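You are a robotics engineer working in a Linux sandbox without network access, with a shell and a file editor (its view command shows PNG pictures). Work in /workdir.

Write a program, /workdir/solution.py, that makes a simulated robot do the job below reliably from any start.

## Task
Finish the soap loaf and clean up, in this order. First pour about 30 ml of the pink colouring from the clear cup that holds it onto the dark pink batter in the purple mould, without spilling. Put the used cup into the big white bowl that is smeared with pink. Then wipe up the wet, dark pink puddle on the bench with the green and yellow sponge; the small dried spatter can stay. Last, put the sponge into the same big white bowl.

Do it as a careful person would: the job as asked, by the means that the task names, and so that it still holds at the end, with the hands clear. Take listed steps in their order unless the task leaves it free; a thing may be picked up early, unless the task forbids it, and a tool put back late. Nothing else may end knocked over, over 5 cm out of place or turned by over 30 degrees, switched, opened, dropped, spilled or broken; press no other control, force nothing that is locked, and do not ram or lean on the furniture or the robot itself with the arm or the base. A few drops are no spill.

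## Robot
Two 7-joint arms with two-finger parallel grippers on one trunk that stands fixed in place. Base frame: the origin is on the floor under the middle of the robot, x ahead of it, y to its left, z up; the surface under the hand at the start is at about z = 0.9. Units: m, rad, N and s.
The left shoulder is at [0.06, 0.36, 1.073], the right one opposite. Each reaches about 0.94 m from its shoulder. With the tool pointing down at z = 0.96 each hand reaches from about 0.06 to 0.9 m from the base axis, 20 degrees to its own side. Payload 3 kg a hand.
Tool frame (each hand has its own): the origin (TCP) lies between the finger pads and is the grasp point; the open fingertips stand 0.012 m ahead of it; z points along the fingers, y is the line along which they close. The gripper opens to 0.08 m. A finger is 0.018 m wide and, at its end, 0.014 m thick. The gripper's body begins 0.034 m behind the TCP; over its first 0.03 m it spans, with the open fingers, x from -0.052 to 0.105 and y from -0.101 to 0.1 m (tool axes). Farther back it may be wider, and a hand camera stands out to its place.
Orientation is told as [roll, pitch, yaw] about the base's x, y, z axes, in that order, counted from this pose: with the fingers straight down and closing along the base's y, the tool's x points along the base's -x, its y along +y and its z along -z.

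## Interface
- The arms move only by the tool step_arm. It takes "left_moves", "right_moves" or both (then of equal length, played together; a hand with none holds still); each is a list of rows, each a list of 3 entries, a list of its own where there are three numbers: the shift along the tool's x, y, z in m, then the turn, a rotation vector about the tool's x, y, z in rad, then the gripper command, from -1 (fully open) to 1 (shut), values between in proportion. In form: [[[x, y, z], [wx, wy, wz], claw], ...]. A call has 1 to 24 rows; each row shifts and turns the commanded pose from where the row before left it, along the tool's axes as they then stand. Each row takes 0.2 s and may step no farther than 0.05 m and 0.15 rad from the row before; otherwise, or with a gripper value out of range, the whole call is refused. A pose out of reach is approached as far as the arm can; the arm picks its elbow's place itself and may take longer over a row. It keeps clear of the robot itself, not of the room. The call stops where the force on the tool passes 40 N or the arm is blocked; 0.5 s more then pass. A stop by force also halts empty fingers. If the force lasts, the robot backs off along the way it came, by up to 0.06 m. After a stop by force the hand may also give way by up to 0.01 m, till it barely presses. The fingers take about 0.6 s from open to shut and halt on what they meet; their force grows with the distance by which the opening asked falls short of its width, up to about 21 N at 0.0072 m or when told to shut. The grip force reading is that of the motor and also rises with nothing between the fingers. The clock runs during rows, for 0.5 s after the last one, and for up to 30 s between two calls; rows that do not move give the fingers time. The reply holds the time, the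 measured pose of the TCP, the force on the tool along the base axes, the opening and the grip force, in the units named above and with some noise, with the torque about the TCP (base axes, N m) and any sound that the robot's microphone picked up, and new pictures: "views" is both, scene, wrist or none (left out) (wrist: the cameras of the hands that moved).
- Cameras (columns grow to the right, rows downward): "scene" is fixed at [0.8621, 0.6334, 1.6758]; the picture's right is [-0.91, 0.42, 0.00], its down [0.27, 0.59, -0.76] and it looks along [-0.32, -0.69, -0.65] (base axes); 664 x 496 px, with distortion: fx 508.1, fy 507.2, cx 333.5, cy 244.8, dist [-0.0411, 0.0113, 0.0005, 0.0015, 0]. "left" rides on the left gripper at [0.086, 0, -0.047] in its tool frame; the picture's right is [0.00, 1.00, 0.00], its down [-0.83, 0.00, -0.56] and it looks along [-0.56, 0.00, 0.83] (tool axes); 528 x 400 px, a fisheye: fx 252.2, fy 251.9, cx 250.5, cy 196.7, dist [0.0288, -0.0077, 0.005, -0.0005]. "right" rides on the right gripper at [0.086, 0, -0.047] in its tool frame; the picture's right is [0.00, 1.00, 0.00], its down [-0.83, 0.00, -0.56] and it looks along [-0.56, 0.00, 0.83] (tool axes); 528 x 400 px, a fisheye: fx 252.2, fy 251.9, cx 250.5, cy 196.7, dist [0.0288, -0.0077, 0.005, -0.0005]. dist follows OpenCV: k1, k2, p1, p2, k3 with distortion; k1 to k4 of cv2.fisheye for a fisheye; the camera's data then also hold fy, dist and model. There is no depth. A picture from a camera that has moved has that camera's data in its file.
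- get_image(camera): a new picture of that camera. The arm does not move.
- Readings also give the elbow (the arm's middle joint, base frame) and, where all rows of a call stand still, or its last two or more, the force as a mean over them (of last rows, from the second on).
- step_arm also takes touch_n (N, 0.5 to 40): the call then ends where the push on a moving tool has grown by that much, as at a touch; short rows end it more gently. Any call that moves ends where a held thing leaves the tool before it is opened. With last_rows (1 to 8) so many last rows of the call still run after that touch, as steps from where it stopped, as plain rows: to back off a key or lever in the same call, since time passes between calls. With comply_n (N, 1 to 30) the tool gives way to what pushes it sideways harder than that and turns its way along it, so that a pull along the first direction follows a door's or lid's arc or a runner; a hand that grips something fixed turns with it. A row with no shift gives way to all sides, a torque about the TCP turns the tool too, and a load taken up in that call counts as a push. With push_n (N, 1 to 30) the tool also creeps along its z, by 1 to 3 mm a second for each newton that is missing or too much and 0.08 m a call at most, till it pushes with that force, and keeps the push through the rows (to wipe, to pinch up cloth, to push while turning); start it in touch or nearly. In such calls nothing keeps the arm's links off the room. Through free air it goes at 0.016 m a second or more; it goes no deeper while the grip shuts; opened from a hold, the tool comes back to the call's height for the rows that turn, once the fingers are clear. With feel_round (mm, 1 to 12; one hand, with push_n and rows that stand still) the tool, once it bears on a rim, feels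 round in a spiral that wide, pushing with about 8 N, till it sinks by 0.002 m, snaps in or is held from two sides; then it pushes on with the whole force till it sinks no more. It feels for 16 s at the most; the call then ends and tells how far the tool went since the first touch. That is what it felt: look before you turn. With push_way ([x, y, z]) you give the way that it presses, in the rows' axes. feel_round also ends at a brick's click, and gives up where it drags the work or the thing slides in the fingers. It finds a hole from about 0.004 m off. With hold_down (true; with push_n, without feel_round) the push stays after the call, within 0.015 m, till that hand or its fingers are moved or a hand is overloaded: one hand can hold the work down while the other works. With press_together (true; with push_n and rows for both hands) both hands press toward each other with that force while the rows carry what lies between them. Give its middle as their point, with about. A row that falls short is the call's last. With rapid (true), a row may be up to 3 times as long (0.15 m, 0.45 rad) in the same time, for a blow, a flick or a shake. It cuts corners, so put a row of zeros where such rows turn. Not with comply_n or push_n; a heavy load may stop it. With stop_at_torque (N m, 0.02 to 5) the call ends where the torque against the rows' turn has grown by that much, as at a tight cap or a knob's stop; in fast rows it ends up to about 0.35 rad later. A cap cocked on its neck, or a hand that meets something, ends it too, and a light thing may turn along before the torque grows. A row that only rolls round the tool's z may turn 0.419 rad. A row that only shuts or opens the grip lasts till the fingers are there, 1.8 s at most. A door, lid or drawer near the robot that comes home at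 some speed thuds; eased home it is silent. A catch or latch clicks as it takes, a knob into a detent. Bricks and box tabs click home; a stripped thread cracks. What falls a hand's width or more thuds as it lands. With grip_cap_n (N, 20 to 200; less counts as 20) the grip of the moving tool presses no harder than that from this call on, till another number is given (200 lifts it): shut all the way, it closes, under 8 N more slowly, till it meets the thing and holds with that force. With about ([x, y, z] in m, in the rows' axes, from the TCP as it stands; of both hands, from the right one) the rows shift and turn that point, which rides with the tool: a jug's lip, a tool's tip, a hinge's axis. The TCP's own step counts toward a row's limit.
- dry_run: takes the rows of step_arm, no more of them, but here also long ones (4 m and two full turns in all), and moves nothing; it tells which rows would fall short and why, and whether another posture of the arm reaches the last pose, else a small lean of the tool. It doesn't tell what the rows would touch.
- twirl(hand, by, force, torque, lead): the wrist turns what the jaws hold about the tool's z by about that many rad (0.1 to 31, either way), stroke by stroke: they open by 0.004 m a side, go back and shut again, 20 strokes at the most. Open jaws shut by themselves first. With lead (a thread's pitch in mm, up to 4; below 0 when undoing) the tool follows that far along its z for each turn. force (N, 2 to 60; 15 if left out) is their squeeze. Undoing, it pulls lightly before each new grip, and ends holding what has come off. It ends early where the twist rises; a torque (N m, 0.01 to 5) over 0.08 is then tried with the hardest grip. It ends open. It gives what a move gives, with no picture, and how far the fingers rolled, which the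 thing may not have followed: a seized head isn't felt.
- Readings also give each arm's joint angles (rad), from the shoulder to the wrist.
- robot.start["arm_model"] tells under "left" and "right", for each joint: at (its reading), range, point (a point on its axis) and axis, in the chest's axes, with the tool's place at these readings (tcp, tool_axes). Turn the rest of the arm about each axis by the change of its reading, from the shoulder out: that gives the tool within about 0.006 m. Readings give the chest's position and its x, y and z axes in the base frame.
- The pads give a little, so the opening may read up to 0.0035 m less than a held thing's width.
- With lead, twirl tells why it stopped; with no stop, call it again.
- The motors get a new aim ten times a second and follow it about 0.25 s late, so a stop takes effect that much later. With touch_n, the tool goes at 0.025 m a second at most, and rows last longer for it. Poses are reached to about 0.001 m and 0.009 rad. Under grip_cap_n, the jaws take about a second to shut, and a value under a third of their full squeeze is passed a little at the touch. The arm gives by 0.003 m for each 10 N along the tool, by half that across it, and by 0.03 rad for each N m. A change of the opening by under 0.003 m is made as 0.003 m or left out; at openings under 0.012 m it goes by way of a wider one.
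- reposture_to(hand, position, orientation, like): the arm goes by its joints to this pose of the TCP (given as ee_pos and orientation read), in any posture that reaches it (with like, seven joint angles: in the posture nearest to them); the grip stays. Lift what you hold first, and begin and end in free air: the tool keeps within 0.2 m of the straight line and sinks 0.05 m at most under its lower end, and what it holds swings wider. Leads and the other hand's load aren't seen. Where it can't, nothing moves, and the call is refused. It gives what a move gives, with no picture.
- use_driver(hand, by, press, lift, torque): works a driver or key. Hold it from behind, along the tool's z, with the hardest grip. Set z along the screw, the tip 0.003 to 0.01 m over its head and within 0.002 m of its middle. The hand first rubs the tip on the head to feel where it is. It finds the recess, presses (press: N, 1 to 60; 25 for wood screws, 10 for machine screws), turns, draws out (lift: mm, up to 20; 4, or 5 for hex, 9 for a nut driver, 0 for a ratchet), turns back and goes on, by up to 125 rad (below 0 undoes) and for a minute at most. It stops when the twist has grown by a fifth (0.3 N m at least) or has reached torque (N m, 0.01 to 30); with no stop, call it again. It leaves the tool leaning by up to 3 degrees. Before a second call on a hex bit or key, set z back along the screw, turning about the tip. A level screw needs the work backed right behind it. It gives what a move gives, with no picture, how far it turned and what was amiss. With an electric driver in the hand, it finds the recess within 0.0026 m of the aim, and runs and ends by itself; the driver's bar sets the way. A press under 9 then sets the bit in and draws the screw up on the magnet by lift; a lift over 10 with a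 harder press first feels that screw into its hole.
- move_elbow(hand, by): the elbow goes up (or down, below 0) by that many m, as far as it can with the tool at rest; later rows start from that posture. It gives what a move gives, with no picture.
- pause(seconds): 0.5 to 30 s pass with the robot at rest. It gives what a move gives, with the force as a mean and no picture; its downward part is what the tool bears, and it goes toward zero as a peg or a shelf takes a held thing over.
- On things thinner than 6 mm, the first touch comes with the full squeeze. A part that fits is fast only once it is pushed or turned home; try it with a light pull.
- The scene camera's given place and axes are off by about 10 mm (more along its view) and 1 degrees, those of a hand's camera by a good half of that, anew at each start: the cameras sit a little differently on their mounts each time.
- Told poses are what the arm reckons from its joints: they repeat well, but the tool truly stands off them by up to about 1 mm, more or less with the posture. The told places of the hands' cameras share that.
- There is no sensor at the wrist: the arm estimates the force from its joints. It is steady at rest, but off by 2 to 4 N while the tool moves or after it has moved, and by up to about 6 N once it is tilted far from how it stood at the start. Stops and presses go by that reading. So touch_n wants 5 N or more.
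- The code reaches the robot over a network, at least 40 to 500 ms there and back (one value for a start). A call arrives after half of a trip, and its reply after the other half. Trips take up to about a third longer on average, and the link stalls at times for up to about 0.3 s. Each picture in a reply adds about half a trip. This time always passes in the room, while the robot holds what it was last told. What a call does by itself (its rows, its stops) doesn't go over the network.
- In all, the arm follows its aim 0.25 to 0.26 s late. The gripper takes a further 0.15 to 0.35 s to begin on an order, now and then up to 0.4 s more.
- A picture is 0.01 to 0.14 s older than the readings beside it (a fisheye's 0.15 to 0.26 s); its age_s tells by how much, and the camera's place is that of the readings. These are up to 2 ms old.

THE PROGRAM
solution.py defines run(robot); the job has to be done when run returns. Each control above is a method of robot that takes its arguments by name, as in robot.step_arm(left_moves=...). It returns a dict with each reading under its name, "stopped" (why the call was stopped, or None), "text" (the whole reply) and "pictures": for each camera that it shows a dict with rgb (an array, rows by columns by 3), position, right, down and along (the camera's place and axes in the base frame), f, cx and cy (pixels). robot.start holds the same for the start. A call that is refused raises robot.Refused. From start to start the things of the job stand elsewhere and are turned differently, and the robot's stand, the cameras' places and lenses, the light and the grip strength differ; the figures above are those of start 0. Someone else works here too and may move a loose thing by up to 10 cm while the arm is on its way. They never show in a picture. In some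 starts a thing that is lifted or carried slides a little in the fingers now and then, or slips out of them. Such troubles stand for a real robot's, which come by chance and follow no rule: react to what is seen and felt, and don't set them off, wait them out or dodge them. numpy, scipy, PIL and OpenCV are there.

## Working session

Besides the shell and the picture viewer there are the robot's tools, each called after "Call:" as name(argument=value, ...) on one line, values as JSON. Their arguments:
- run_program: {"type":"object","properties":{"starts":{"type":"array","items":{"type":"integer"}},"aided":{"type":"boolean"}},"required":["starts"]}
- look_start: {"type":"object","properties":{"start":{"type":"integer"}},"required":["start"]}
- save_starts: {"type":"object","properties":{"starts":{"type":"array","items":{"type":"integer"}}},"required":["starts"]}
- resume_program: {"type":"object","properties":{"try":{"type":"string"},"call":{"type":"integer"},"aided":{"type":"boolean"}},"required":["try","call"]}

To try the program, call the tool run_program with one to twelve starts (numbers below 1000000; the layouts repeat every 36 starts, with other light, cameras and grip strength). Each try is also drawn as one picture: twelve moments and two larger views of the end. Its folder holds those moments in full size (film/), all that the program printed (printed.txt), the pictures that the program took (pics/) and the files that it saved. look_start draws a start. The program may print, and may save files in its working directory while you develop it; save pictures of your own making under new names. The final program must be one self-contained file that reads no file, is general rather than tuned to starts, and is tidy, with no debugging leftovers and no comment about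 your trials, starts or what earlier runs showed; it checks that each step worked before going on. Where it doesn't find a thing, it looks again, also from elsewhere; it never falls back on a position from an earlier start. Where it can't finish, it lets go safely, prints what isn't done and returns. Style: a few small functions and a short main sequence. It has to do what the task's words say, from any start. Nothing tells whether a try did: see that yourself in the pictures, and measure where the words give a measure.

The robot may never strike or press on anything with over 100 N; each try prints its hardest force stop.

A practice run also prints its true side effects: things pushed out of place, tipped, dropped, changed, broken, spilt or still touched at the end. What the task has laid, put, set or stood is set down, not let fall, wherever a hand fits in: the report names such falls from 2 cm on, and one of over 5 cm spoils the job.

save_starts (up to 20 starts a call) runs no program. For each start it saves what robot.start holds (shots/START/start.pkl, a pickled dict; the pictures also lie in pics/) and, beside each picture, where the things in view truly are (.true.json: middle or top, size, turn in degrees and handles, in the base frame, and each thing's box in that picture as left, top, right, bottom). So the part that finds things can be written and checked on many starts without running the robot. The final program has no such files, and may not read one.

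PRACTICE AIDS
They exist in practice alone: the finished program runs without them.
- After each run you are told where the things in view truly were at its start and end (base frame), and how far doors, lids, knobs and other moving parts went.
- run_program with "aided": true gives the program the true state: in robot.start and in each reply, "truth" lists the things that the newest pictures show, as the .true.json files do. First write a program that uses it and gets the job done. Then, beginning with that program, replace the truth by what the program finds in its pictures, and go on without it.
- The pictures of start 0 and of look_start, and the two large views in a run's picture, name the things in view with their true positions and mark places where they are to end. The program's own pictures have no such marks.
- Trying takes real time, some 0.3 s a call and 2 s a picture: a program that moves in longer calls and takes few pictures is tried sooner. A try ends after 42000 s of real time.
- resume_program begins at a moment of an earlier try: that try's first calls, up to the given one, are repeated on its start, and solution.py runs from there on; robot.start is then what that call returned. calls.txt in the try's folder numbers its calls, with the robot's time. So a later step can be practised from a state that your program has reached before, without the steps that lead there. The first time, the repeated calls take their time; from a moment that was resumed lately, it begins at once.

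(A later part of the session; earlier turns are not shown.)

Call:
run_program(starts=[0,1,2,5,6,7,8,9,10,12,13,14], aided=true)

```text
start 0: the program ran to its end; ended at 178 s after 88 calls; force stops 0; side effects: sponge was laid on the spill, not wiped over it; picture: runs/010_start0/film.png
truly, at the start (base frame, m): colour cup middle [0.619, -0.352, 0.939], turned -110.0 degrees; purple soap mould middle [0.893, -0.067, 0.943], turned -94.0 degrees; batter bowl middle [0.797, 0.139, 0.962], turned -96.0 degrees; sponge middle [0.327, 0.056, 0.916]; bottle cap middle [0.811, -0.305, 1.057], turned 0.0 degrees; jar lid middle [0.725, -0.399, 1.009], turned -90.0 degrees; jar lid middle [0.714, -0.335, 0.983], turned -90.0 degrees; gold mica jar middle [0.725, -0.399, 0.995], turned -90.0 degrees; jar lid middle [0.726, -0.398, 0.973], turned 80.0 degrees; bottle cap middle [0.741, -0.569, 1.093], turned -60.0 degrees; jar lid middle [0.781, -0.413, 0.993], turned -88.0 degrees; jar lid middle [0.891, -0.387, 1.06], turned -90.0 degrees; sugar jar middle [0.714, -0.335, 0.943], turned -90.0 degrees; jar lid middle [0.727, -0.467, 0.973], turned -125.0 degrees; lotion base bottle middle [0.811, -0.305, 0.981], turned 0.0 degrees; jar lid middle [0.78, -0.357, 0.951], turned -162.0 degrees
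truly, at the end (base frame, m): colour cup middle [0.819, 0.121, 0.943], turned 92.0 degrees; purple soap mould middle [0.892, -0.066, 0.943], turned -94.0 degrees; batter bowl middle [0.797, 0.139, 0.962], turned -96.0 degrees; sponge middle [0.327, 0.056, 0.916]; jar lid middle [0.888, 0.25, 1.047], turned -120.0 degrees; blender shaft middle [0.97, 0.168, 1.06], turned 168.0 degrees; blender button middle [0.738, 0.295, 0.953], slid to -0.0 (shut 0.0, open 0.002); brown measuring spoon middle [0.761, 0.25, 0.908], turned -154.0 degrees; soy wax jar middle [0.888, 0.25, 0.976], turned -120.0 degrees; steel measuring spoon middle [0.749, 0.262, 0.906], turned -167.0 degrees; stick blender middle [0.699, 0.302, 0.925], turned 79.0 degrees; recipe note middle [1.0, 0.262, 1.101], its own corners [[0.962, 0.299, 1.1], [0.954, 0.237, 1.099], [1.038, 0.225, 1.1], [1.046, 0.287, 1.1]], 100% lying open; steel swirl stick middle [1.024, 0.137, 1.004], turned 97.0 degrees; brown spatula middle [1.035, 0.149, 1.015], turned 104.0 degrees; jar lid middle [1.006, 0.278, 1.092], turned -120.0 degrees; whisk middle [1.01, 0.147, 1.019], turned 96.0 degrees
truly, parts that move: scoop release wire turns from 0 (shut) to 2 (open) degrees: -0 at the start, -0 to -0 on the way, -0 at the end; mister head slides from 0 (shut) to 7 (open) mm: -0 at the start, -0 to -0 on the way, -0 at the end; pump head slides from 0 (shut) to 7 (open) mm: -0 at the start, -0 to -0 on the way, -0 at the end; blender button slides from 0 (shut) to 2 (open) mm: -0 at the start, -0 to -0 on the way, -0 at the end; thermometer button slides from 0 (shut) to 2 (open) mm: -0 at the start, -0 to -0 on the way, -0 at the end
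6, 0.939], 0, [0.0415, 0.0002, 0.1308]) gap 0.08 0.1 q [0.326, -0.04, 0.272, 2.119, 0.009, 1.058, -2.506]
Lnear 118.8 ([0.543, 0.06, 0.939], 0, [-0.0104, 0.0007, 0.0693]) gap 0.08 0.0 q [0.312, 0.08, 0.262, 2.173, -0.145, 0.777, -2.473]
t: 124.7
left_ee_pos: [0.5432, 0.0604, 0.9771]
left_orientation: [-0.005, 0.143, 3.14]
left_force: [0.1, 0.2, 1.3]
left_mean force: [0.17, 0.34, 1.42]
left_ft_torque: [0.04, 0.17, 0.11]
left_finger_gap: 0.0697
left_gripper_force: 19.6
left_joint angles: [0.314, 0.129, 0.257, 2.201, -0.176, 0.705, -2.447]
left_elbow: [0.168, 0.3031, 1.376]
right_ee_pos: [0.3468, -0.4983, 1.2519]
right_orientation: [-0.004, -0.197, 1.293]
right_force: [-1.0, 0.9, 0.6]
right_mean force: [-1.01, 0.87, 0.6]
right_ft_torque: [-0.15, -0.28, 0.04]
right_finger_gap: 0.08
right_gripper_force: 0.1
right_joint angles: [-0.185, -0.742, -0.251, 2.257, 0.028, 1.625, -1.662]
right_elbow: [-0.0951, -0.3521, 1.36]
left joints allow a turn about the tool's z of: [1.222, -4.538]
chest position: [-0.0, -0.0002, 1.073]
chest axes: [[1.0, 0.0, 0.0], [0.0, 1.0, 0.0], [0.0, 0.0, 1.0]]
Lheld 124.7 ([0.543, 0.06, 0.939], 0, [-0.0056, 0.0006, 0.0377]) gap 0.0697 19.6 q [0.314, 0.129, 0.257, 2.201, -0.176, 0.705, -2.447]
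Llifted 129.0 ([0.543, 0.06, 1.08], 0, [-0.0051, 0.0007, 0.037]) gap 0.0697 19.2 q [0.307, -0.035, 0.267, 2.019, -0.084, 1.04, -2.529]
overbowl 132.2 ([0.797, 0.139, 0.962], 0, [0.0669, 0.0161, 0.1792]) gap 0.0692 18.5 q [0.271, 0.328, 0.108, 1.51, -0.127, 1.192, -2.485]
   STOP left stopped in row 14 (left hand): the force on the tool changed by as much as was asked; the commanded pose now lies on the row's line, as far along as the tool got [0.8159 0.1222 0.991 ] [0.816 0.122 0.985] 0.0692 18.2 142.0
z 0.991
cupin 150.1 ([0.819, 0.121, 0.943], 0, [0.0131, 0.0225, 0.2594]) gap 0.08 0.1 q [0.216, 0.117, 0.152, 1.801, -0.248, 0.819, -2.642]
Lsurvey2 156.1 ([0.327, 0.056, 0.916], None, [-0.0489, 0.0075, 0.3825]) gap 0.08 0.1 q [0.497, 0.122, 0.066, 1.346, 0.258, 2.053, 0.654]
puddle 159.0 None gap 0.08 0.1 q [0.59, 0.37, 0.099, 1.527, 0.026, 1.333, 0.684]
sp above 162.0 ([0.327, 0.056, 0.916], None, [-0.0001, 0.0007, 0.185]) gap 0.08 0.1 q [0.702, -0.456, 0.138, 2.45, 0.063, 1.152, 0.92]
A 1.2
[0.78, -0.127, -0.278, 2.129, -0.047, 1.138, -1.414]
[0.96, 0.239, -0.194, 2.091, -0.831, 1.396, -0.764] [0.161, 0.2433, 1.361]
[0.946, -0.101, -0.452, 1.972, 0.0, 1.349, -2.642]
sp over 177.1 None gap 0.08 0.0 q [0.546, 0.771, -0.466, 0.787, 0.337, 1.735, -2.913]

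start 1: the program ran to its end; ended at 158 s after 88 calls; force stops 0; side effects: sponge was laid on the spill, not wiped over it; picture: runs/010_start1/film.png
truly, at the start (base frame, m): colour cup middle [0.549, -0.168, 0.939], turned -45.0 degrees; purple soap mould middle [0.892, -0.067, 0.943], turned -94.0 degrees; batter bowl middle [0.797, 0.139, 0.962], turned -96.0 degrees; sponge middle [0.326, 0.021, 0.916]; bottle cap middle [0.811, -0.305, 1.057], turned 0.0 degrees; jar lid middle [0.714, -0.335, 0.983], turned -90.0 degrees; jar lid middle [0.725, -0.399, 1.009], turned -90.0 degrees; gold mica jar middle [0.725, -0.399, 0.995], turned -90.0 degrees; jar lid middle [0.726, -0.398, 0.973], turned 80.0 degrees; sugar jar middle [0.714, -0.335, 0.943], turned -90.0 degrees; jar lid middle [0.781, -0.413, 0.993], turned -88.0 degrees; lotion base bottle middle [0.811, -0.305, 0.981], turned 0.0 degrees; jar lid middle [0.78, -0.357, 0.951], turned -162.0 degrees; batter scoop middle [0.778, -0.199, 0.914], turned -1.0 degrees; jar lid middle [0.727, -0.467, 0.973], turned -125.0 degrees; umber oxide jar middle [0.726, -0.398, 0.938], turned 80.0 degrees
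truly, at the end (base frame, m): colour cup middle [0.815, 0.123, 0.943], turned 161.0 degrees; purple soap mould middle [0.892, -0.067, 0.943], turned -94.0 degrees; batter bowl middle [0.797, 0.139, 0.962], turned -96.0 degrees; sponge middle [0.326, 0.021, 0.916]; jar lid middle [0.888, 0.25, 1.047], turned -120.0 degrees; blender shaft middle [0.97, 0.167, 1.06], turned 168.0 degrees; blender button middle [0.738, 0.295, 0.953], slid to -0.0 (shut 0.0, open 0.002); brown measuring spoon middle [0.761, 0.25, 0.908], turned -154.0 degrees; soy wax jar middle [0.888, 0.25, 0.976], turned -120.0 degrees; steel measuring spoon middle [0.749, 0.262, 0.906], turned -167.0 degrees; stick blender middle [0.699, 0.301, 0.925], turned 79.0 degrees; whisk middle [1.01, 0.147, 1.019], turned 96.0 degrees; wooden mould box middle [0.892, -0.067, 0.938], turned -94.0 degrees; clear pitcher middle [1.022, 0.117, 0.985], turned -52.0 degrees; loofah soap middle [0.936, 0.332, 0.995], turned -90.0 degrees; small mixing cup middle [0.778, 0.363, 0.928], turned -90.0 degrees
truly, parts that move: scoop release wire turns from 0 (shut) to 2 (open) degrees: -0 at the start, -0 to -0 on the way, -0 at the end; mister head slides from 0 (shut) to 7 (open) mm: -0 at the start, -0 to -0 on the way, -0 at the end; pump head slides from 0 (shut) to 7 (open) mm: -0 at the start, -0 to -0 on the way, -0 at the end; blender button slides from 0 (shut) to 2 (open) mm: -0 at the start, -0 to -0 on the way, -0 at the end; thermometer button slides from 0 (shut) to 2 (open) mm: -0 at the start, -0 to -0 on the way, -0 at the end
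0.0015, 0.1295]) gap 0.0799 0.1 q [0.236, -0.038, 0.363, 2.119, 0.012, 1.063, -2.506]
Lnear 104.4 ([0.542, 0.059, 0.939], 0, [-0.0085, 0.0001, 0.0691]) gap 0.0799 0.0 q [0.229, 0.082, 0.351, 2.173, -0.148, 0.784, -2.463]
t: 109.6
left_ee_pos: [0.5409, 0.0598, 0.9763]
left_orientation: [-0.002, 0.136, -3.138]
left_force: [-0.6, 0.5, -1.7]
left_mean force: [-0.55, 0.46, -1.67]
left_ft_torque: [0.01, -0.07, 0.04]
left_finger_gap: 0.0703
left_gripper_force: 16.7
left_joint angles: [0.23, 0.133, 0.344, 2.203, -0.183, 0.709, -2.435]
left_elbow: [0.1692, 0.306, 1.3761]
right_ee_pos: [0.3511, -0.4993, 1.2503]
right_orientation: [-0.002, -0.2, 1.305]
right_force: [2.5, 1.2, -1.2]
right_mean force: [2.54, 1.2, -1.12]
right_ft_torque: [-0.22, 0.28, -0.08]
right_finger_gap: 0.0799
right_gripper_force: 0.0
right_joint angles: [-0.201, -0.723, -0.243, 2.25, 0.04, 1.621, -1.686]
right_elbow: [-0.09, -0.35, 1.3631]
left joints allow a turn about the tool's z of: [1.222, -4.538]
chest position: [-0.0001, 0.0, 1.073]
chest axes: [[1.0, 0.0, 0.0], [0.0, 1.0, 0.0], [0.0, 0.0, 1.0]]
Lheld 109.6 ([0.542, 0.06, 0.939], 0, [-0.004, -0.0001, 0.0371]) gap 0.0703 16.7 q [0.23, 0.133, 0.344, 2.203, -0.183, 0.709, -2.435]
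Llifted 113.3 ([0.542, 0.059, 1.079], 0, [-0.0046, 0.0004, 0.0369]) gap 0.0703 17.0 q [0.223, -0.035, 0.351, 2.019, -0.073, 1.044, -2.529]
overbowl 116.0 ([0.797, 0.139, 0.962], 0, [0.0682, 0.0174, 0.1758]) gap 0.0703 17.1 q [0.152, 0.346, 0.248, 1.496, -0.175, 1.211, -2.456]
   STOP left stopped in row 14 (left hand): the force on the tool changed by as much as was asked; the commanded pose now lies on the row's line, as far along as the tool got [0.8146 0.1232 0.9899] [0.816 0.122 0.985] 0.0703 16.9 124.7
z 0.9899
cupin 132.3 ([0.815, 0.123, 0.943], 0, [0.0102, 0.0198, 0.2555]) gap 0.0799 0.0 q [0.094, 0.126, 0.284, 1.798, -0.278, 0.824, -2.628]
Lsurvey2 137.7 ([0.326, 0.021, 0.916], None, [-0.0456, -0.028, 0.3821]) gap 0.0799 0.1 q [0.405, 0.12, 0.173, 1.351, 0.243, 2.046, 0.663]
puddle 140.1 None gap 0.0799 0.1 q [0.511, 0.37, 0.195, 1.538, -0.01, 1.328, 0.698]
sp above 143.1 ([0.326, 0.021, 0.916], None, [0.0012, -0.0, 0.1836]) gap 0.0799 0.1 q [0.597, -0.377, 0.284, 2.374, 0.108, 1.141, 0.344]
A 1.2
[0.574, -0.117, -0.079, 2.124, -0.019, 1.147, -1.436]
[0.71, 0.241, 0.075, 2.087, -0.881, 1.435, -0.731] [0.1741, 0.2541, 1.36]
[0.677, -0.086, -0.194, 1.97, 0.023, 1.353, -2.66]
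sp over 157.4 None gap 0.0799 0.0 q [0.456, 0.761, -0.269, 0.768, 0.202, 1.73, -2.868]

start 2: the program ran to its end; ended at 152 s after 88 calls; force stops 0; side effects: sponge was laid on the spill, not wiped over it; picture: runs/010_start2/film.png
truly, at the start (base frame, m): colour cup middle [0.5, 0.011, 0.939], turned 113.0 degrees; purple soap mould middle [0.842, -0.117, 0.943], turned -94.0 degrees; batter bowl middle [0.747, 0.089, 0.962], turned -96.0 degrees; sponge middle [0.281, 0.02, 0.916]; bottle cap middle [0.761, -0.355, 1.057], turned 0.0 degrees; jar lid middle [0.664, -0.385, 0.983], turned -90.0 degrees; blender button middle [0.688, 0.245, 0.953], slid to -0.0 (shut 0.0, open 0.002); jar lid middle [0.838, 0.2, 1.047], turned -120.0 degrees; batter scoop middle [0.728, -0.249, 0.914], turned -1.0 degrees; jar lid middle [0.675, -0.449, 1.009], turned -90.0 degrees; thermometer button middle [0.659, 0.326, 0.932], slid to -0.0 (shut 0.0, open 0.002); stick blender middle [0.649, 0.251, 0.925], turned 79.0 degrees; sugar jar middle [0.664, -0.385, 0.943], turned -90.0 degrees; gold mica jar middle [0.675, -0.449, 0.995], turned -90.0 degrees; pink ball tool middle [0.683, -0.276, 0.917], turned 2.0 degrees; lotion base bottle middle [0.761, -0.355, 0.981], turned 0.0 degrees
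truly, at the end (base frame, m): colour cup middle [0.766, 0.071, 0.943], turned -41.0 degrees; purple soap mould middle [0.842, -0.117, 0.943], turned -94.0 degrees; batter bowl middle [0.747, 0.089, 0.962], turned -96.0 degrees; sponge middle [0.281, 0.02, 0.916]; jar lid middle [0.838, 0.2, 1.047], turned -120.0 degrees; blender shaft middle [0.92, 0.117, 1.06], turned 168.0 degrees; blender button middle [0.688, 0.245, 0.953], slid to -0.0 (shut 0.0, open 0.002); brown measuring spoon middle [0.711, 0.2, 0.908], turned -154.0 degrees; soy wax jar middle [0.838, 0.2, 0.976], turned -120.0 degrees; steel measuring spoon middle [0.699, 0.212, 0.906], turned -167.0 degrees; stick blender middle [0.649, 0.251, 0.925], turned 79.0 degrees; steel swirl stick middle [0.974, 0.087, 1.004], turned 97.0 degrees; recipe note middle [0.95, 0.212, 1.101], its own corners [[0.912, 0.248, 1.1], [0.904, 0.187, 1.099], [0.988, 0.175, 1.1], [0.996, 0.237, 1.1]], 100% lying open; brown spatula middle [0.985, 0.099, 1.015], turned 104.0 degrees; whisk middle [0.96, 0.097, 1.019], turned 96.0 degrees; jar lid middle [0.956, 0.228, 1.092], turned -120.0 degrees
truly, parts that move: blender button slides from 0 (shut) to 2 (open) mm: -0 at the start, -0 to -0 on the way, -0 at the end; thermometer button slides from 0 (shut) to 2 (open) mm: -0 at the start, -0 to -0 on the way, -0 at the end; scoop release wire turns from 0 (shut) to 2 (open) degrees: -0 at the start, -0 to -0 on the way, -0 at the end; mister head slides from 0 (shut) to 7 (open) mm: -0 at the start, -0 to -0 on the way, -0 at the end; pump head slides from 0 (shut) to 7 (open) mm: -0 at the start, -0 to -0 on the way, -0 at the end
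.0419, -0.0017, 0.1322]) gap 0.0801 0.1 q [0.19, -0.054, 0.548, 2.124, 0.035, 1.059, -2.382]
Lnear 102.5 ([0.493, 0.001, 0.939], 0, [-0.0104, -0.0022, 0.0716]) gap 0.0801 0.1 q [0.185, 0.075, 0.534, 2.18, -0.175, 0.796, -2.309]
t: 107.5
left_ee_pos: [0.4934, -0.0007, 0.98]
left_orientation: [0.007, 0.14, -3.14]
left_force: [0.8, -0.3, 1.8]
left_mean force: [0.85, -0.4, 1.91]
left_ft_torque: [0.02, 0.2, -0.06]
left_finger_gap: 0.0689
left_gripper_force: 17.5
left_joint angles: [0.192, 0.129, 0.525, 2.208, -0.229, 0.724, -2.269]
left_elbow: [0.1621, 0.2978, 1.377]
right_ee_pos: [0.3487, -0.5004, 1.2485]
right_orientation: [0.003, -0.204, 1.295]
right_force: [-1.0, -0.7, 1.4]
right_mean force: [-1.13, -0.61, 1.43]
right_ft_torque: [-0.01, -0.14, -0.04]
right_finger_gap: 0.0801
right_gripper_force: 0.0
right_joint angles: [-0.764, -0.702, 0.119, 2.246, 0.265, 1.674, -1.955]
right_elbow: [-0.035, -0.2549, 1.3671]
left joints allow a turn about the tool's z of: [1.396, -4.363]
chest position: [0.0001, 0.0, 1.0729]
chest axes: [[1.0, 0.0, 0.0], [0.0, 1.0, 0.0], [0.0, 0.0, 1.0]]
Lheld 107.5 ([0.493, -0.001, 0.939], 0, [-0.0061, 0.0, 0.0405]) gap 0.0689 17.5 q [0.192, 0.129, 0.525, 2.208, -0.229, 0.724, -2.269]
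Llifted 111.0 ([0.492, 0.0, 1.079], 0, [-0.0065, -0.0001, 0.04]) gap 0.0689 17.3 q [0.183, -0.054, 0.525, 2.026, -0.068, 1.054, -2.402]
overbowl 113.6 ([0.747, 0.089, 0.962], 0, [0.0659, 0.014, 0.18]) gap 0.0689 17.7 q [0.103, 0.258, 0.405, 1.627, -0.204, 1.173, -2.33]
   STOP left stopped in row 14 (left hand): the force on the tool changed by as much as was asked; the commanded pose now lies on the row's line, as far along as the tool got [0.7659 0.0711 0.9903] [0.766 0.072 0.985] 0.0689 17.1 122.1
z 0.9903
cupin 128.9 ([0.766, 0.071, 0.943], 0, [0.0105, 0.0224, 0.2566]) gap 0.0799 0.1 q [0.016, 0.045, 0.466, 1.895, -0.318, 0.827, -2.498]
Lsurvey2 134.1 ([0.281, 0.02, 0.916], None, [-0.0055, -0.0333, 0.3993]) gap 0.0799 0.0 q [0.258, 0.12, 0.337, 1.361, 0.222, 2.04, 0.667]
puddle 136.4 None gap 0.0799 0.0 q [0.459, 0.367, 0.386, 1.569, -0.075, 1.309, 0.845]
sp above 140.8 ([0.281, 0.02, 0.916], None, [-0.002, 0.0002, 0.1824]) gap 0.0799 0.1 q [0.602, -0.483, 0.354, 2.456, 0.169, 1.155, -1.052]
A 0.9
[0.48, -0.257, 0.056, 2.276, 0.009, 1.126, -1.717]
[0.457, 0.033, 0.389, 2.382, -1.04, 1.244, -0.763] [0.1241, 0.294, 1.3859]
[0.66, -0.23, -0.126, 2.129, 0.017, 1.326, -2.613]
sp over 151.4 None gap 0.0799 0.2 q [0.52, 0.55, -0.15, 1.112, 0.11, 1.576, -2.759]

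start 5: the program ran to its end; ended at 162 s after 89 calls; force stops 0; side effects: sponge was laid on the spill, not wiped over it; picture: runs/010_start5/film.png
truly, at the start (base frame, m): colour cup middle [0.55, -0.196, 0.939], turned -73.0 degrees; purple soap mould middle [0.893, -0.067, 0.943], turned -94.0 degrees; batter bowl middle [0.797, 0.139, 0.962], turned -96.0 degrees; sponge middle [0.377, 0.169, 0.916]; blender button middle [0.738, 0.295, 0.953], slid to -0.0 (shut 0.0, open 0.002); stick blender middle [0.699, 0.302, 0.925], turned 79.0 degrees; jar lid middle [0.714, -0.335, 0.983], turned -90.0 degrees; bottle cap middle [0.811, -0.305, 1.057], turned 0.0 degrees; jar lid middle [0.888, 0.25, 1.047], turned -120.0 degrees; brown measuring spoon middle [0.761, 0.25, 0.908], turned -154.0 degrees; steel measuring spoon middle [0.749, 0.262, 0.906], turned -167.0 degrees; jar lid middle [0.725, -0.399, 1.009], turned -90.0 degrees; thermometer button middle [0.709, 0.377, 0.932], slid to -0.0 (shut 0.0, open 0.002); gold mica jar middle [0.725, -0.399, 0.995], turned -90.0 degrees; sugar jar middle [0.714, -0.335, 0.943], turned -90.0 degrees; infrared thermometer middle [0.66, 0.39, 0.916], turned -78.0 degrees
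truly, at the end (base frame, m): colour cup middle [0.817, 0.121, 0.943], turned 134.0 degrees; purple soap mould middle [0.892, -0.066, 0.943], turned -94.0 degrees; batter bowl middle [0.797, 0.139, 0.962], turned -96.0 degrees; sponge middle [0.377, 0.169, 0.916]; jar lid middle [0.888, 0.25, 1.047], turned -120.0 degrees; blender shaft middle [0.97, 0.168, 1.06], turned 168.0 degrees; blender button middle [0.738, 0.295, 0.953], slid to -0.0 (shut 0.0, open 0.002); brown measuring spoon middle [0.761, 0.25, 0.908], turned -154.0 degrees; soy wax jar middle [0.888, 0.25, 0.976], turned -120.0 degrees; steel measuring spoon middle [0.749, 0.262, 0.906], turned -167.0 degrees; stick blender middle [0.699, 0.302, 0.925], turned 79.0 degrees; recipe note middle [1.0, 0.262, 1.101], its own corners [[0.962, 0.299, 1.1], [0.954, 0.237, 1.099], [1.038, 0.225, 1.1], [1.046, 0.287, 1.1]], 100% lying open; steel swirl stick middle [1.024, 0.137, 1.004], turned 97.0 degrees; brown spatula middle [1.035, 0.149, 1.015], turned 104.0 degrees; jar lid middle [1.006, 0.278, 1.092], turned -120.0 degrees; whisk middle [1.01, 0.147, 1.019], turned 96.0 degrees
truly, parts that move: blender button slides from 0 (shut) to 2 (open) mm: -0 at the start, -0 to -0 on the way, -0 at the end; thermometer button slides from 0 (shut) to 2 (open) mm: -0 at the start, -0 to -0 on the way, -0 at the end; scoop release wire turns from 0 (shut) to 2 (open) degrees: -0 at the start, -0 to -0 on the way, -0 at the end; mister head slides from 0 (shut) to 7 (open) mm: -0 at the start, -0 to -0 on the way, -0 at the end; pump head slides from 0 (shut) to 7 (open) mm: -0 at the start, -0 to -0 on the way, -0 at the end
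41, -0.0, 0.1308]) gap 0.0801 0.1 q [0.513, -0.241, 0.234, 2.335, 0.059, 1.038, -2.395]
Lnear 105.0 ([0.442, 0.04, 0.939], 0, [-0.0107, 0.0004, 0.0696]) gap 0.0801 0.1 q [0.475, -0.117, 0.241, 2.405, -0.096, 0.745, -2.36]
t: 110.0
left_ee_pos: [0.443, 0.04, 0.978]
left_orientation: [0.0, 0.143, 3.14]
left_force: [0.2, -0.2, -0.8]
left_mean force: [0.2, -0.27, -0.77]
left_ft_torque: [0.03, 0.11, 0.06]
left_finger_gap: 0.0697
left_gripper_force: 21.0
left_joint angles: [0.471, -0.061, 0.243, 2.435, -0.127, 0.661, -2.332]
left_elbow: [0.1049, 0.3152, 1.3931]
right_ee_pos: [0.3488, -0.4997, 1.251]
right_orientation: [0.004, -0.199, 1.3]
right_force: [-0.6, 0.3, 1.0]
right_mean force: [-0.65, 0.15, 0.89]
right_ft_torque: [-0.21, -0.13, 0.22]
right_finger_gap: 0.0794
right_gripper_force: 0.0
right_joint angles: [-0.162, -0.731, -0.269, 2.25, 0.019, 1.628, -1.662]
right_elbow: [-0.0939, -0.357, 1.3612]
left joints allow a turn about the tool's z of: [1.222, -4.363]
chest position: [0.0002, 0.0001, 1.0732]
chest axes: [[1.0, 0.0, 0.0], [0.0, 1.0, 0.0], [0.0, 0.0, 1.0]]
Lheld 110.0 ([0.442, 0.04, 0.939], 0, [-0.0065, 0.0, 0.0385]) gap 0.0697 21.0 q [0.471, -0.061, 0.243, 2.435, -0.127, 0.661, -2.332]
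Llifted 113.8 ([0.441, 0.04, 1.079], 0, [-0.0072, 0.0002, 0.0388]) gap 0.0697 20.5 q [0.489, -0.246, 0.222, 2.243, -0.045, 1.03, -2.416]
overbowl 117.4 ([0.797, 0.139, 0.962], 0, [0.0651, 0.0158, 0.1809]) gap 0.0695 20.9 q [0.307, 0.33, 0.065, 1.503, -0.11, 1.192, -2.491]
   STOP left stopped in row 14 (left hand): the force on the tool changed by as much as was asked; the commanded pose now lies on the row's line, as far along as the tool got [0.8168 0.1219 0.99  ] [0.816 0.122 0.985] 0.0695 20.3 126.5
z 0.99
cupin 134.1 ([0.817, 0.121, 0.943], 0, [0.012, 0.0226, 0.2573]) gap 0.0796 0.0 q [0.253, 0.12, 0.115, 1.798, -0.241, 0.822, -2.658]
Lsurvey2 139.6 ([0.377, 0.169, 0.916], None, [-0.0923, 0.118, 0.3606]) gap 0.0796 0.0 q [0.522, 0.115, 0.038, 1.356, 0.255, 2.049, 0.635]
puddle 142.0 None gap 0.0796 0.1 q [0.654, 0.361, 0.019, 1.538, 0.054, 1.332, 0.654]
sp above 144.7 ([0.377, 0.169, 0.916], None, [0.0022, -0.0016, 0.1847]) gap 0.0796 0.1 q [0.525, -0.576, 0.014, 2.55, 0.002, 1.173, 1.429]
A 0.3
[1.059, -0.141, -0.548, 2.129, -0.087, 1.145, -2.297]
[0.925, -0.068, -0.302, 2.519, -1.611, 0.731, -0.894] [0.114, 0.3291, 1.3941]
[1.166, -0.115, -0.665, 1.976, -0.024, 1.351, -2.632]
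sp over 161.4 None gap 0.0796 0.1 q [0.602, 0.81, -0.613, 0.763, 0.443, 1.761, -2.951]

start 6: the program ran to its end; ended at 152 s after 88 calls; force stops 0; side effects: sponge was laid on the spill, not wiped over it; picture: runs/010_start6/film.png
truly, at the start (base frame, m): colour cup middle [0.462, -0.138, 0.939], turned -111.0 degrees; purple soap mould middle [0.842, -0.017, 0.943], turned -94.0 degrees; batter bowl middle [0.747, 0.189, 0.962], turned -96.0 degrees; sponge middle [0.389, 0.107, 0.916]; bottle cap middle [0.761, -0.255, 1.057], turned 0.0 degrees; jar lid middle [0.675, -0.349, 1.009], turned -90.0 degrees; jar lid middle [0.664, -0.285, 0.983], turned -90.0 degrees; gold mica jar middle [0.675, -0.349, 0.995], turned -90.0 degrees; bottle cap middle [0.691, -0.519, 1.093], turned -60.0 degrees; jar lid middle [0.676, -0.348, 0.973], turned 80.0 degrees; jar lid middle [0.731, -0.363, 0.993], turned -88.0 degrees; jar lid middle [0.841, -0.337, 1.06], turned -90.0 degrees; bottle cap middle [0.868, -0.395, 1.096], turned -102.0 degrees; copper mica jar middle [0.841, -0.337, 1.043], turned -90.0 degrees; jar lid middle [0.677, -0.417, 0.973], turned -125.0 degrees; lotion base bottle middle [0.761, -0.255, 0.981], turned 0.0 degrees
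truly, at the end (base frame, m): colour cup middle [0.765, 0.174, 0.943], turned 95.0 degrees; purple soap mould middle [0.842, -0.017, 0.943], turned -94.0 degrees; batter bowl middle [0.747, 0.189, 0.962], turned -96.0 degrees; sponge middle [0.389, 0.107, 0.916]; jar lid middle [0.838, 0.3, 1.047], turned -120.0 degrees; blender shaft middle [0.92, 0.217, 1.06], turned 168.0 degrees; blender button middle [0.688, 0.345, 0.953], slid to -0.0 (shut 0.0, open 0.002); brown measuring spoon middle [0.711, 0.3, 0.908], turned -154.0 degrees; soy wax jar middle [0.838, 0.3, 0.976], turned -120.0 degrees; steel measuring spoon middle [0.699, 0.312, 0.906], turned -167.0 degrees; stick blender middle [0.649, 0.351, 0.925], turned 79.0 degrees; recipe note middle [0.95, 0.312, 1.101], its own corners [[0.912, 0.348, 1.1], [0.904, 0.287, 1.099], [0.988, 0.275, 1.1], [0.996, 0.337, 1.1]], 100% lying open; steel swirl stick middle [0.974, 0.187, 1.004], turned 97.0 degrees; brown spatula middle [0.985, 0.199, 1.015], turned 104.0 degrees; jar lid middle [0.956, 0.328, 1.092], turned -120.0 degrees; whisk middle [0.96, 0.197, 1.019], turned 96.0 degrees
truly, parts that move: mister head slides from 0 (shut) to 7 (open) mm: -0 at the start, -0 to -0 on the way, -0 at the end; scoop release wire turns from 0 (shut) to 2 (open) degrees: -0 at the start, -0 to -0 on the way, -0 at the end; thermometer button slides from 0 (shut) to 2 (open) mm: -0 at the start, -0 to -0 on the way, -0 at the end; pump head slides from 0 (shut) to 7 (open) mm: -0 at the start, -0 to -0 on the way, -0 at the end; blender button slides from 0 (shut) to 2 (open) mm: -0 at the start, -0 to -0 on the way, -0 at the end
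 -0.1, 0.939], 0, [0.045, -0.0007, 0.1324]) gap 0.08 0.0 q [0.325, -0.007, 0.686, 2.075, 0.009, 1.075, -2.1]
Lnear 101.5 ([0.393, -0.1, 0.939], 0, [-0.0074, -0.001, 0.0723]) gap 0.08 0.0 q [0.326, 0.112, 0.66, 2.138, -0.243, 0.853, -2.012]
t: 106.6
left_ee_pos: [0.3909, -0.1009, 0.979]
left_orientation: [0.0, 0.136, 3.138]
left_force: [1.6, -0.3, 2.5]
left_mean force: [1.69, -0.22, 2.71]
left_ft_torque: [0.11, 0.06, 0.01]
left_finger_gap: 0.07
left_gripper_force: 15.5
left_joint angles: [0.337, 0.169, 0.646, 2.166, -0.304, 0.785, -1.963]
left_elbow: [0.1549, 0.274, 1.373]
right_ee_pos: [0.349, -0.5001, 1.249]
right_orientation: [0.004, -0.201, 1.299]
right_force: [0.3, 1.6, 0.9]
right_mean force: [0.34, 1.53, 0.84]
right_ft_torque: [-0.08, 0.09, 0.1]
right_finger_gap: 0.08
right_gripper_force: 0.1
right_joint angles: [-0.208, -0.724, -0.243, 2.253, 0.04, 1.625, -1.686]
right_elbow: [-0.0898, -0.3489, 1.3629]
left joints allow a turn about the tool's z of: [2.094, -4.014]
chest position: [0.0, 0.0001, 1.0732]
chest axes: [[1.0, 0.0, 0.0], [0.0, 1.0, 0.0], [0.0, 0.0, 1.0]]
Lheld 106.6 ([0.393, -0.1, 0.939], 0, [-0.0033, -0.0009, 0.0399]) gap 0.07 15.5 q [0.337, 0.169, 0.646, 2.166, -0.304, 0.785, -1.963]
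Llifted 110.0 ([0.393, -0.1, 1.079], 0, [-0.0031, -0.0006, 0.0403]) gap 0.07 16.2 q [0.314, -0.021, 0.661, 1.984, -0.11, 1.1, -2.122]
overbowl 114.7 ([0.747, 0.189, 0.962], 0, [0.0699, 0.0144, 0.1779]) gap 0.07 16.5 q [0.017, 0.126, 0.311, 1.794, -0.126, 1.117, -2.524]
   STOP left stopped in row 14 (left hand): the force on the tool changed by as much as was asked; the commanded pose now lies on the row's line, as far along as the tool got [0.7641 0.1701 0.9922] [0.766 0.172 0.985] 0.07 15.9 122.8
z 0.9922
cupin 129.5 ([0.765, 0.174, 0.943], 0, [0.0104, 0.0186, 0.2562]) gap 0.08 0.0 q [-0.024, -0.087, 0.318, 2.056, -0.147, 0.744, -2.752]
Lsurvey2 134.8 ([0.389, 0.107, 0.916], None, [-0.1037, 0.0592, 0.3539]) gap 0.08 0.1 q [0.161, 0.112, 0.428, 1.377, 0.232, 2.028, 0.67]
puddle 136.6 None gap 0.08 0.0 q [0.234, 0.143, 0.447, 1.864, 0.009, 1.225, 0.681]
sp above 138.5 ([0.389, 0.107, 0.916], None, [0.0003, 0.0015, 0.1837]) gap 0.08 0.1 q [0.229, -0.463, 0.386, 2.433, 0.188, 1.145, 0.176]
A 0.3
[0.541, -0.258, -0.002, 2.279, 0.002, 1.119, -2.302]
[0.178, -0.197, 0.522, 2.637, -1.494, 0.681, -0.866] [0.0609, 0.3181, 1.3971]
[0.623, -0.23, -0.094, 2.129, 0.033, 1.328, -2.616]
sp over 152.0 None gap 0.08 0.1 q [0.433, 0.394, -0.195, 1.351, 0.103, 1.499, -2.901]

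start 7: the program ran to its end; ended at 168 s after 89 calls; force stops 0; side effects: sponge was laid on the spill, not wiped over it; picture: runs/010_start7/film.png
truly, at the start (base frame, m): colour cup middle [0.52, -0.351, 0.939], turned -143.0 degrees; purple soap mould middle [0.892, -0.067, 0.943], turned -94.0 degrees; batter bowl middle [0.797, 0.139, 0.962], turned -96.0 degrees; sponge middle [0.45, 0.246, 0.916]; jar lid middle [0.725, -0.399, 1.009], turned -90.0 degrees; bottle cap middle [0.811, -0.305, 1.057], turned 0.0 degrees; jar lid middle [0.714, -0.335, 0.983], turned -90.0 degrees; gold mica jar middle [0.725, -0.399, 0.995], turned -90.0 degrees; jar lid middle [0.726, -0.398, 0.973], turned 80.0 degrees; bottle cap middle [0.741, -0.569, 1.093], turned -60.0 degrees; jar lid middle [0.781, -0.413, 0.993], turned -88.0 degrees; sugar jar middle [0.714, -0.335, 0.943], turned -90.0 degrees; jar lid middle [0.727, -0.467, 0.973], turned -125.0 degrees; jar lid middle [0.78, -0.357, 0.951], turned -162.0 degrees; lotion base bottle middle [0.811, -0.305, 0.981], turned 0.0 degrees; umber oxide jar middle [0.726, -0.398, 0.938], turned 80.0 degrees
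truly, at the end (base frame, m): colour cup middle [0.816, 0.122, 0.943], turned 63.0 degrees; purple soap mould middle [0.892, -0.067, 0.943], turned -94.0 degrees; batter bowl middle [0.797, 0.138, 0.962], turned -95.0 degrees; sponge middle [0.45, 0.246, 0.916]; jar lid middle [0.888, 0.25, 1.047], turned -120.0 degrees; blender shaft middle [0.97, 0.167, 1.06], turned 168.0 degrees; blender button middle [0.738, 0.295, 0.953], slid to -0.0 (shut 0.0, open 0.002); brown measuring spoon middle [0.761, 0.25, 0.908], turned -154.0 degrees; soy wax jar middle [0.888, 0.25, 0.976], turned -120.0 degrees; steel measuring spoon middle [0.749, 0.262, 0.906], turned -167.0 degrees; stick blender middle [0.699, 0.301, 0.925], turned 79.0 degrees; recipe note middle [1.0, 0.262, 1.101], its own corners [[0.962, 0.298, 1.1], [0.954, 0.237, 1.099], [1.038, 0.225, 1.1], [1.046, 0.287, 1.1]], 100% lying open; jar lid middle [1.006, 0.278, 1.092], turned -120.0 degrees; wooden mould box middle [0.892, -0.067, 0.938], turned -94.0 degrees; loofah soap middle [0.936, 0.332, 0.995], turned -90.0 degrees; clear pitcher middle [1.022, 0.117, 0.985], turned -52.0 degrees
truly, parts that move: scoop release wire turns from 0 (shut) to 2 (open) degrees: -0 at the start, -0 to -0 on the way, -0 at the end; mister head slides from 0 (shut) to 7 (open) mm: -0 at the start, -0 to -0 on the way, -0 at the end; pump head slides from 0 (shut) to 7 (open) mm: -0 at the start, -0 to -0 on the way, -0 at the end; blender button slides from 0 (shut) to 2 (open) mm: -0 at the start, -0 to -0 on the way, -0 at the end; thermometer button slides from 0 (shut) to 2 (open) mm: -0 at the start, -0 to -0 on the way, -0 at the end
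1306]) gap 0.0799 0.0 q [0.599, -0.234, 0.152, 2.334, 0.042, 1.035, -2.381]
Lnear 109.9 ([0.443, 0.039, 0.939], 0, [-0.0104, -0.0, 0.0697]) gap 0.0799 0.1 q [0.56, -0.112, 0.159, 2.4, -0.115, 0.747, -2.344]
t: 115.5
left_ee_pos: [0.4432, 0.0387, 0.9779]
left_orientation: [0.0, 0.145, 3.142]
left_force: [-1.4, 0.3, 1.0]
left_mean force: [-1.25, 0.33, 1.17]
left_ft_torque: [0.02, -0.15, 0.07]
left_finger_gap: 0.0696
left_gripper_force: 17.7
left_joint angles: [0.555, -0.058, 0.161, 2.431, -0.14, 0.663, -2.32]
left_elbow: [0.107, 0.3148, 1.393]
right_ee_pos: [0.3482, -0.4996, 1.2498]
right_orientation: [0.004, -0.202, 1.295]
right_force: [-0.6, -0.8, 0.4]
right_mean force: [-0.57, -0.75, 0.42]
right_ft_torque: [0.0, -0.05, 0.1]
right_finger_gap: 0.0799
right_gripper_force: 0.0
right_joint angles: [-0.07, -0.756, -0.328, 2.255, -0.019, 1.625, -1.607]
right_elbow: [-0.1009, -0.3749, 1.357]
left joints allow a turn about the tool's z of: [1.222, -4.363]
chest position: [-0.0001, -0.0001, 1.0732]
chest axes: [[1.0, 0.0, 0.0], [0.0, 1.0, 0.0], [0.0, 0.0, 1.0]]
Lheld 115.5 ([0.443, 0.039, 0.939], 0, [-0.0058, -0.0003, 0.0385]) gap 0.0696 17.7 q [0.555, -0.058, 0.161, 2.431, -0.14, 0.663, -2.32]
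Llifted 119.5 ([0.443, 0.039, 1.079], 0, [-0.0054, 0.0001, 0.0385]) gap 0.0696 17.3 q [0.567, -0.239, 0.15, 2.239, -0.068, 1.031, -2.395]
overbowl 123.3 ([0.797, 0.139, 0.962], 0, [0.0661, 0.0155, 0.1804]) gap 0.0696 17.9 q [0.367, 0.328, -0.009, 1.506, -0.082, 1.19, -2.512]
   STOP left stopped in row 14 (left hand): the force on the tool changed by as much as was asked; the commanded pose now lies on the row's line, as far along as the tool got [0.8165 0.1215 0.9914] [0.816 0.122 0.985] 0.0696 17.8 132.6
z 0.9914
cupin 140.2 ([0.816, 0.122, 0.943], 0, [0.0096, 0.0204, 0.257]) gap 0.0799 0.0 q [0.361, 0.113, 0.0, 1.81, -0.223, 0.805, -2.649]
Lsurvey2 145.9 ([0.45, 0.246, 0.916], None, [-0.1588, 0.1971, 0.3275]) gap 0.0799 0.0 q [0.607, 0.112, -0.054, 1.365, 0.265, 2.042, 0.637]
puddle 148.4 None gap 0.0799 0.1 q [0.742, 0.363, -0.084, 1.539, 0.093, 1.323, 0.642]
sp above 151.6 ([0.45, 0.246, 0.916], None, [-0.0008, 0.0007, 0.1837]) gap 0.0799 0.1 q [0.546, -0.471, -0.229, 2.461, -0.119, 1.143, 0.904]
A 0.9
[0.984, -0.141, -0.473, 2.136, -0.072, 1.134, -1.693]
[1.028, 0.124, -0.265, 2.272, -1.044, 1.178, -0.829] [0.1391, 0.27, 1.3769]
[1.173, -0.119, -0.667, 1.979, -0.028, 1.346, -2.618]
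sp over 167.4 None gap 0.0799 0.1 q [0.616, 0.796, -0.623, 0.792, 0.447, 1.749, -2.948]

start 8: the program ran to its end; ended at 168 s after 88 calls; force stops 0; side effects: sponge was laid on the spill, not wiped over it; picture: runs/010_start8/film.png
truly, at the start (base frame, m): colour cup middle [0.442, -0.184, 0.939], turned -129.0 degrees; purple soap mould middle [0.892, -0.067, 0.943], turned -94.0 degrees; batter bowl middle [0.797, 0.139, 0.962], turned -96.0 degrees; sponge middle [0.473, 0.148, 0.916]; bottle cap middle [0.811, -0.305, 1.057], turned 0.0 degrees; jar lid middle [0.714, -0.335, 0.983], turned -90.0 degrees; jar lid middle [0.725, -0.399, 1.009], turned -90.0 degrees; gold mica jar middle [0.725, -0.399, 0.995], turned -90.0 degrees; jar lid middle [0.726, -0.398, 0.973], turned 80.0 degrees; sugar jar middle [0.714, -0.335, 0.943], turned -90.0 degrees; lotion base bottle middle [0.811, -0.305, 0.981], turned 0.0 degrees; jar lid middle [0.781, -0.413, 0.993], turned -88.0 degrees; batter scoop middle [0.778, -0.199, 0.914], turned -1.0 degrees; jar lid middle [0.78, -0.357, 0.951], turned -162.0 degrees; mister head middle [0.873, -0.296, 1.006], slid to -0.0 (shut 0.0, open 0.007); umber oxide jar middle [0.726, -0.398, 0.938], turned 80.0 degrees
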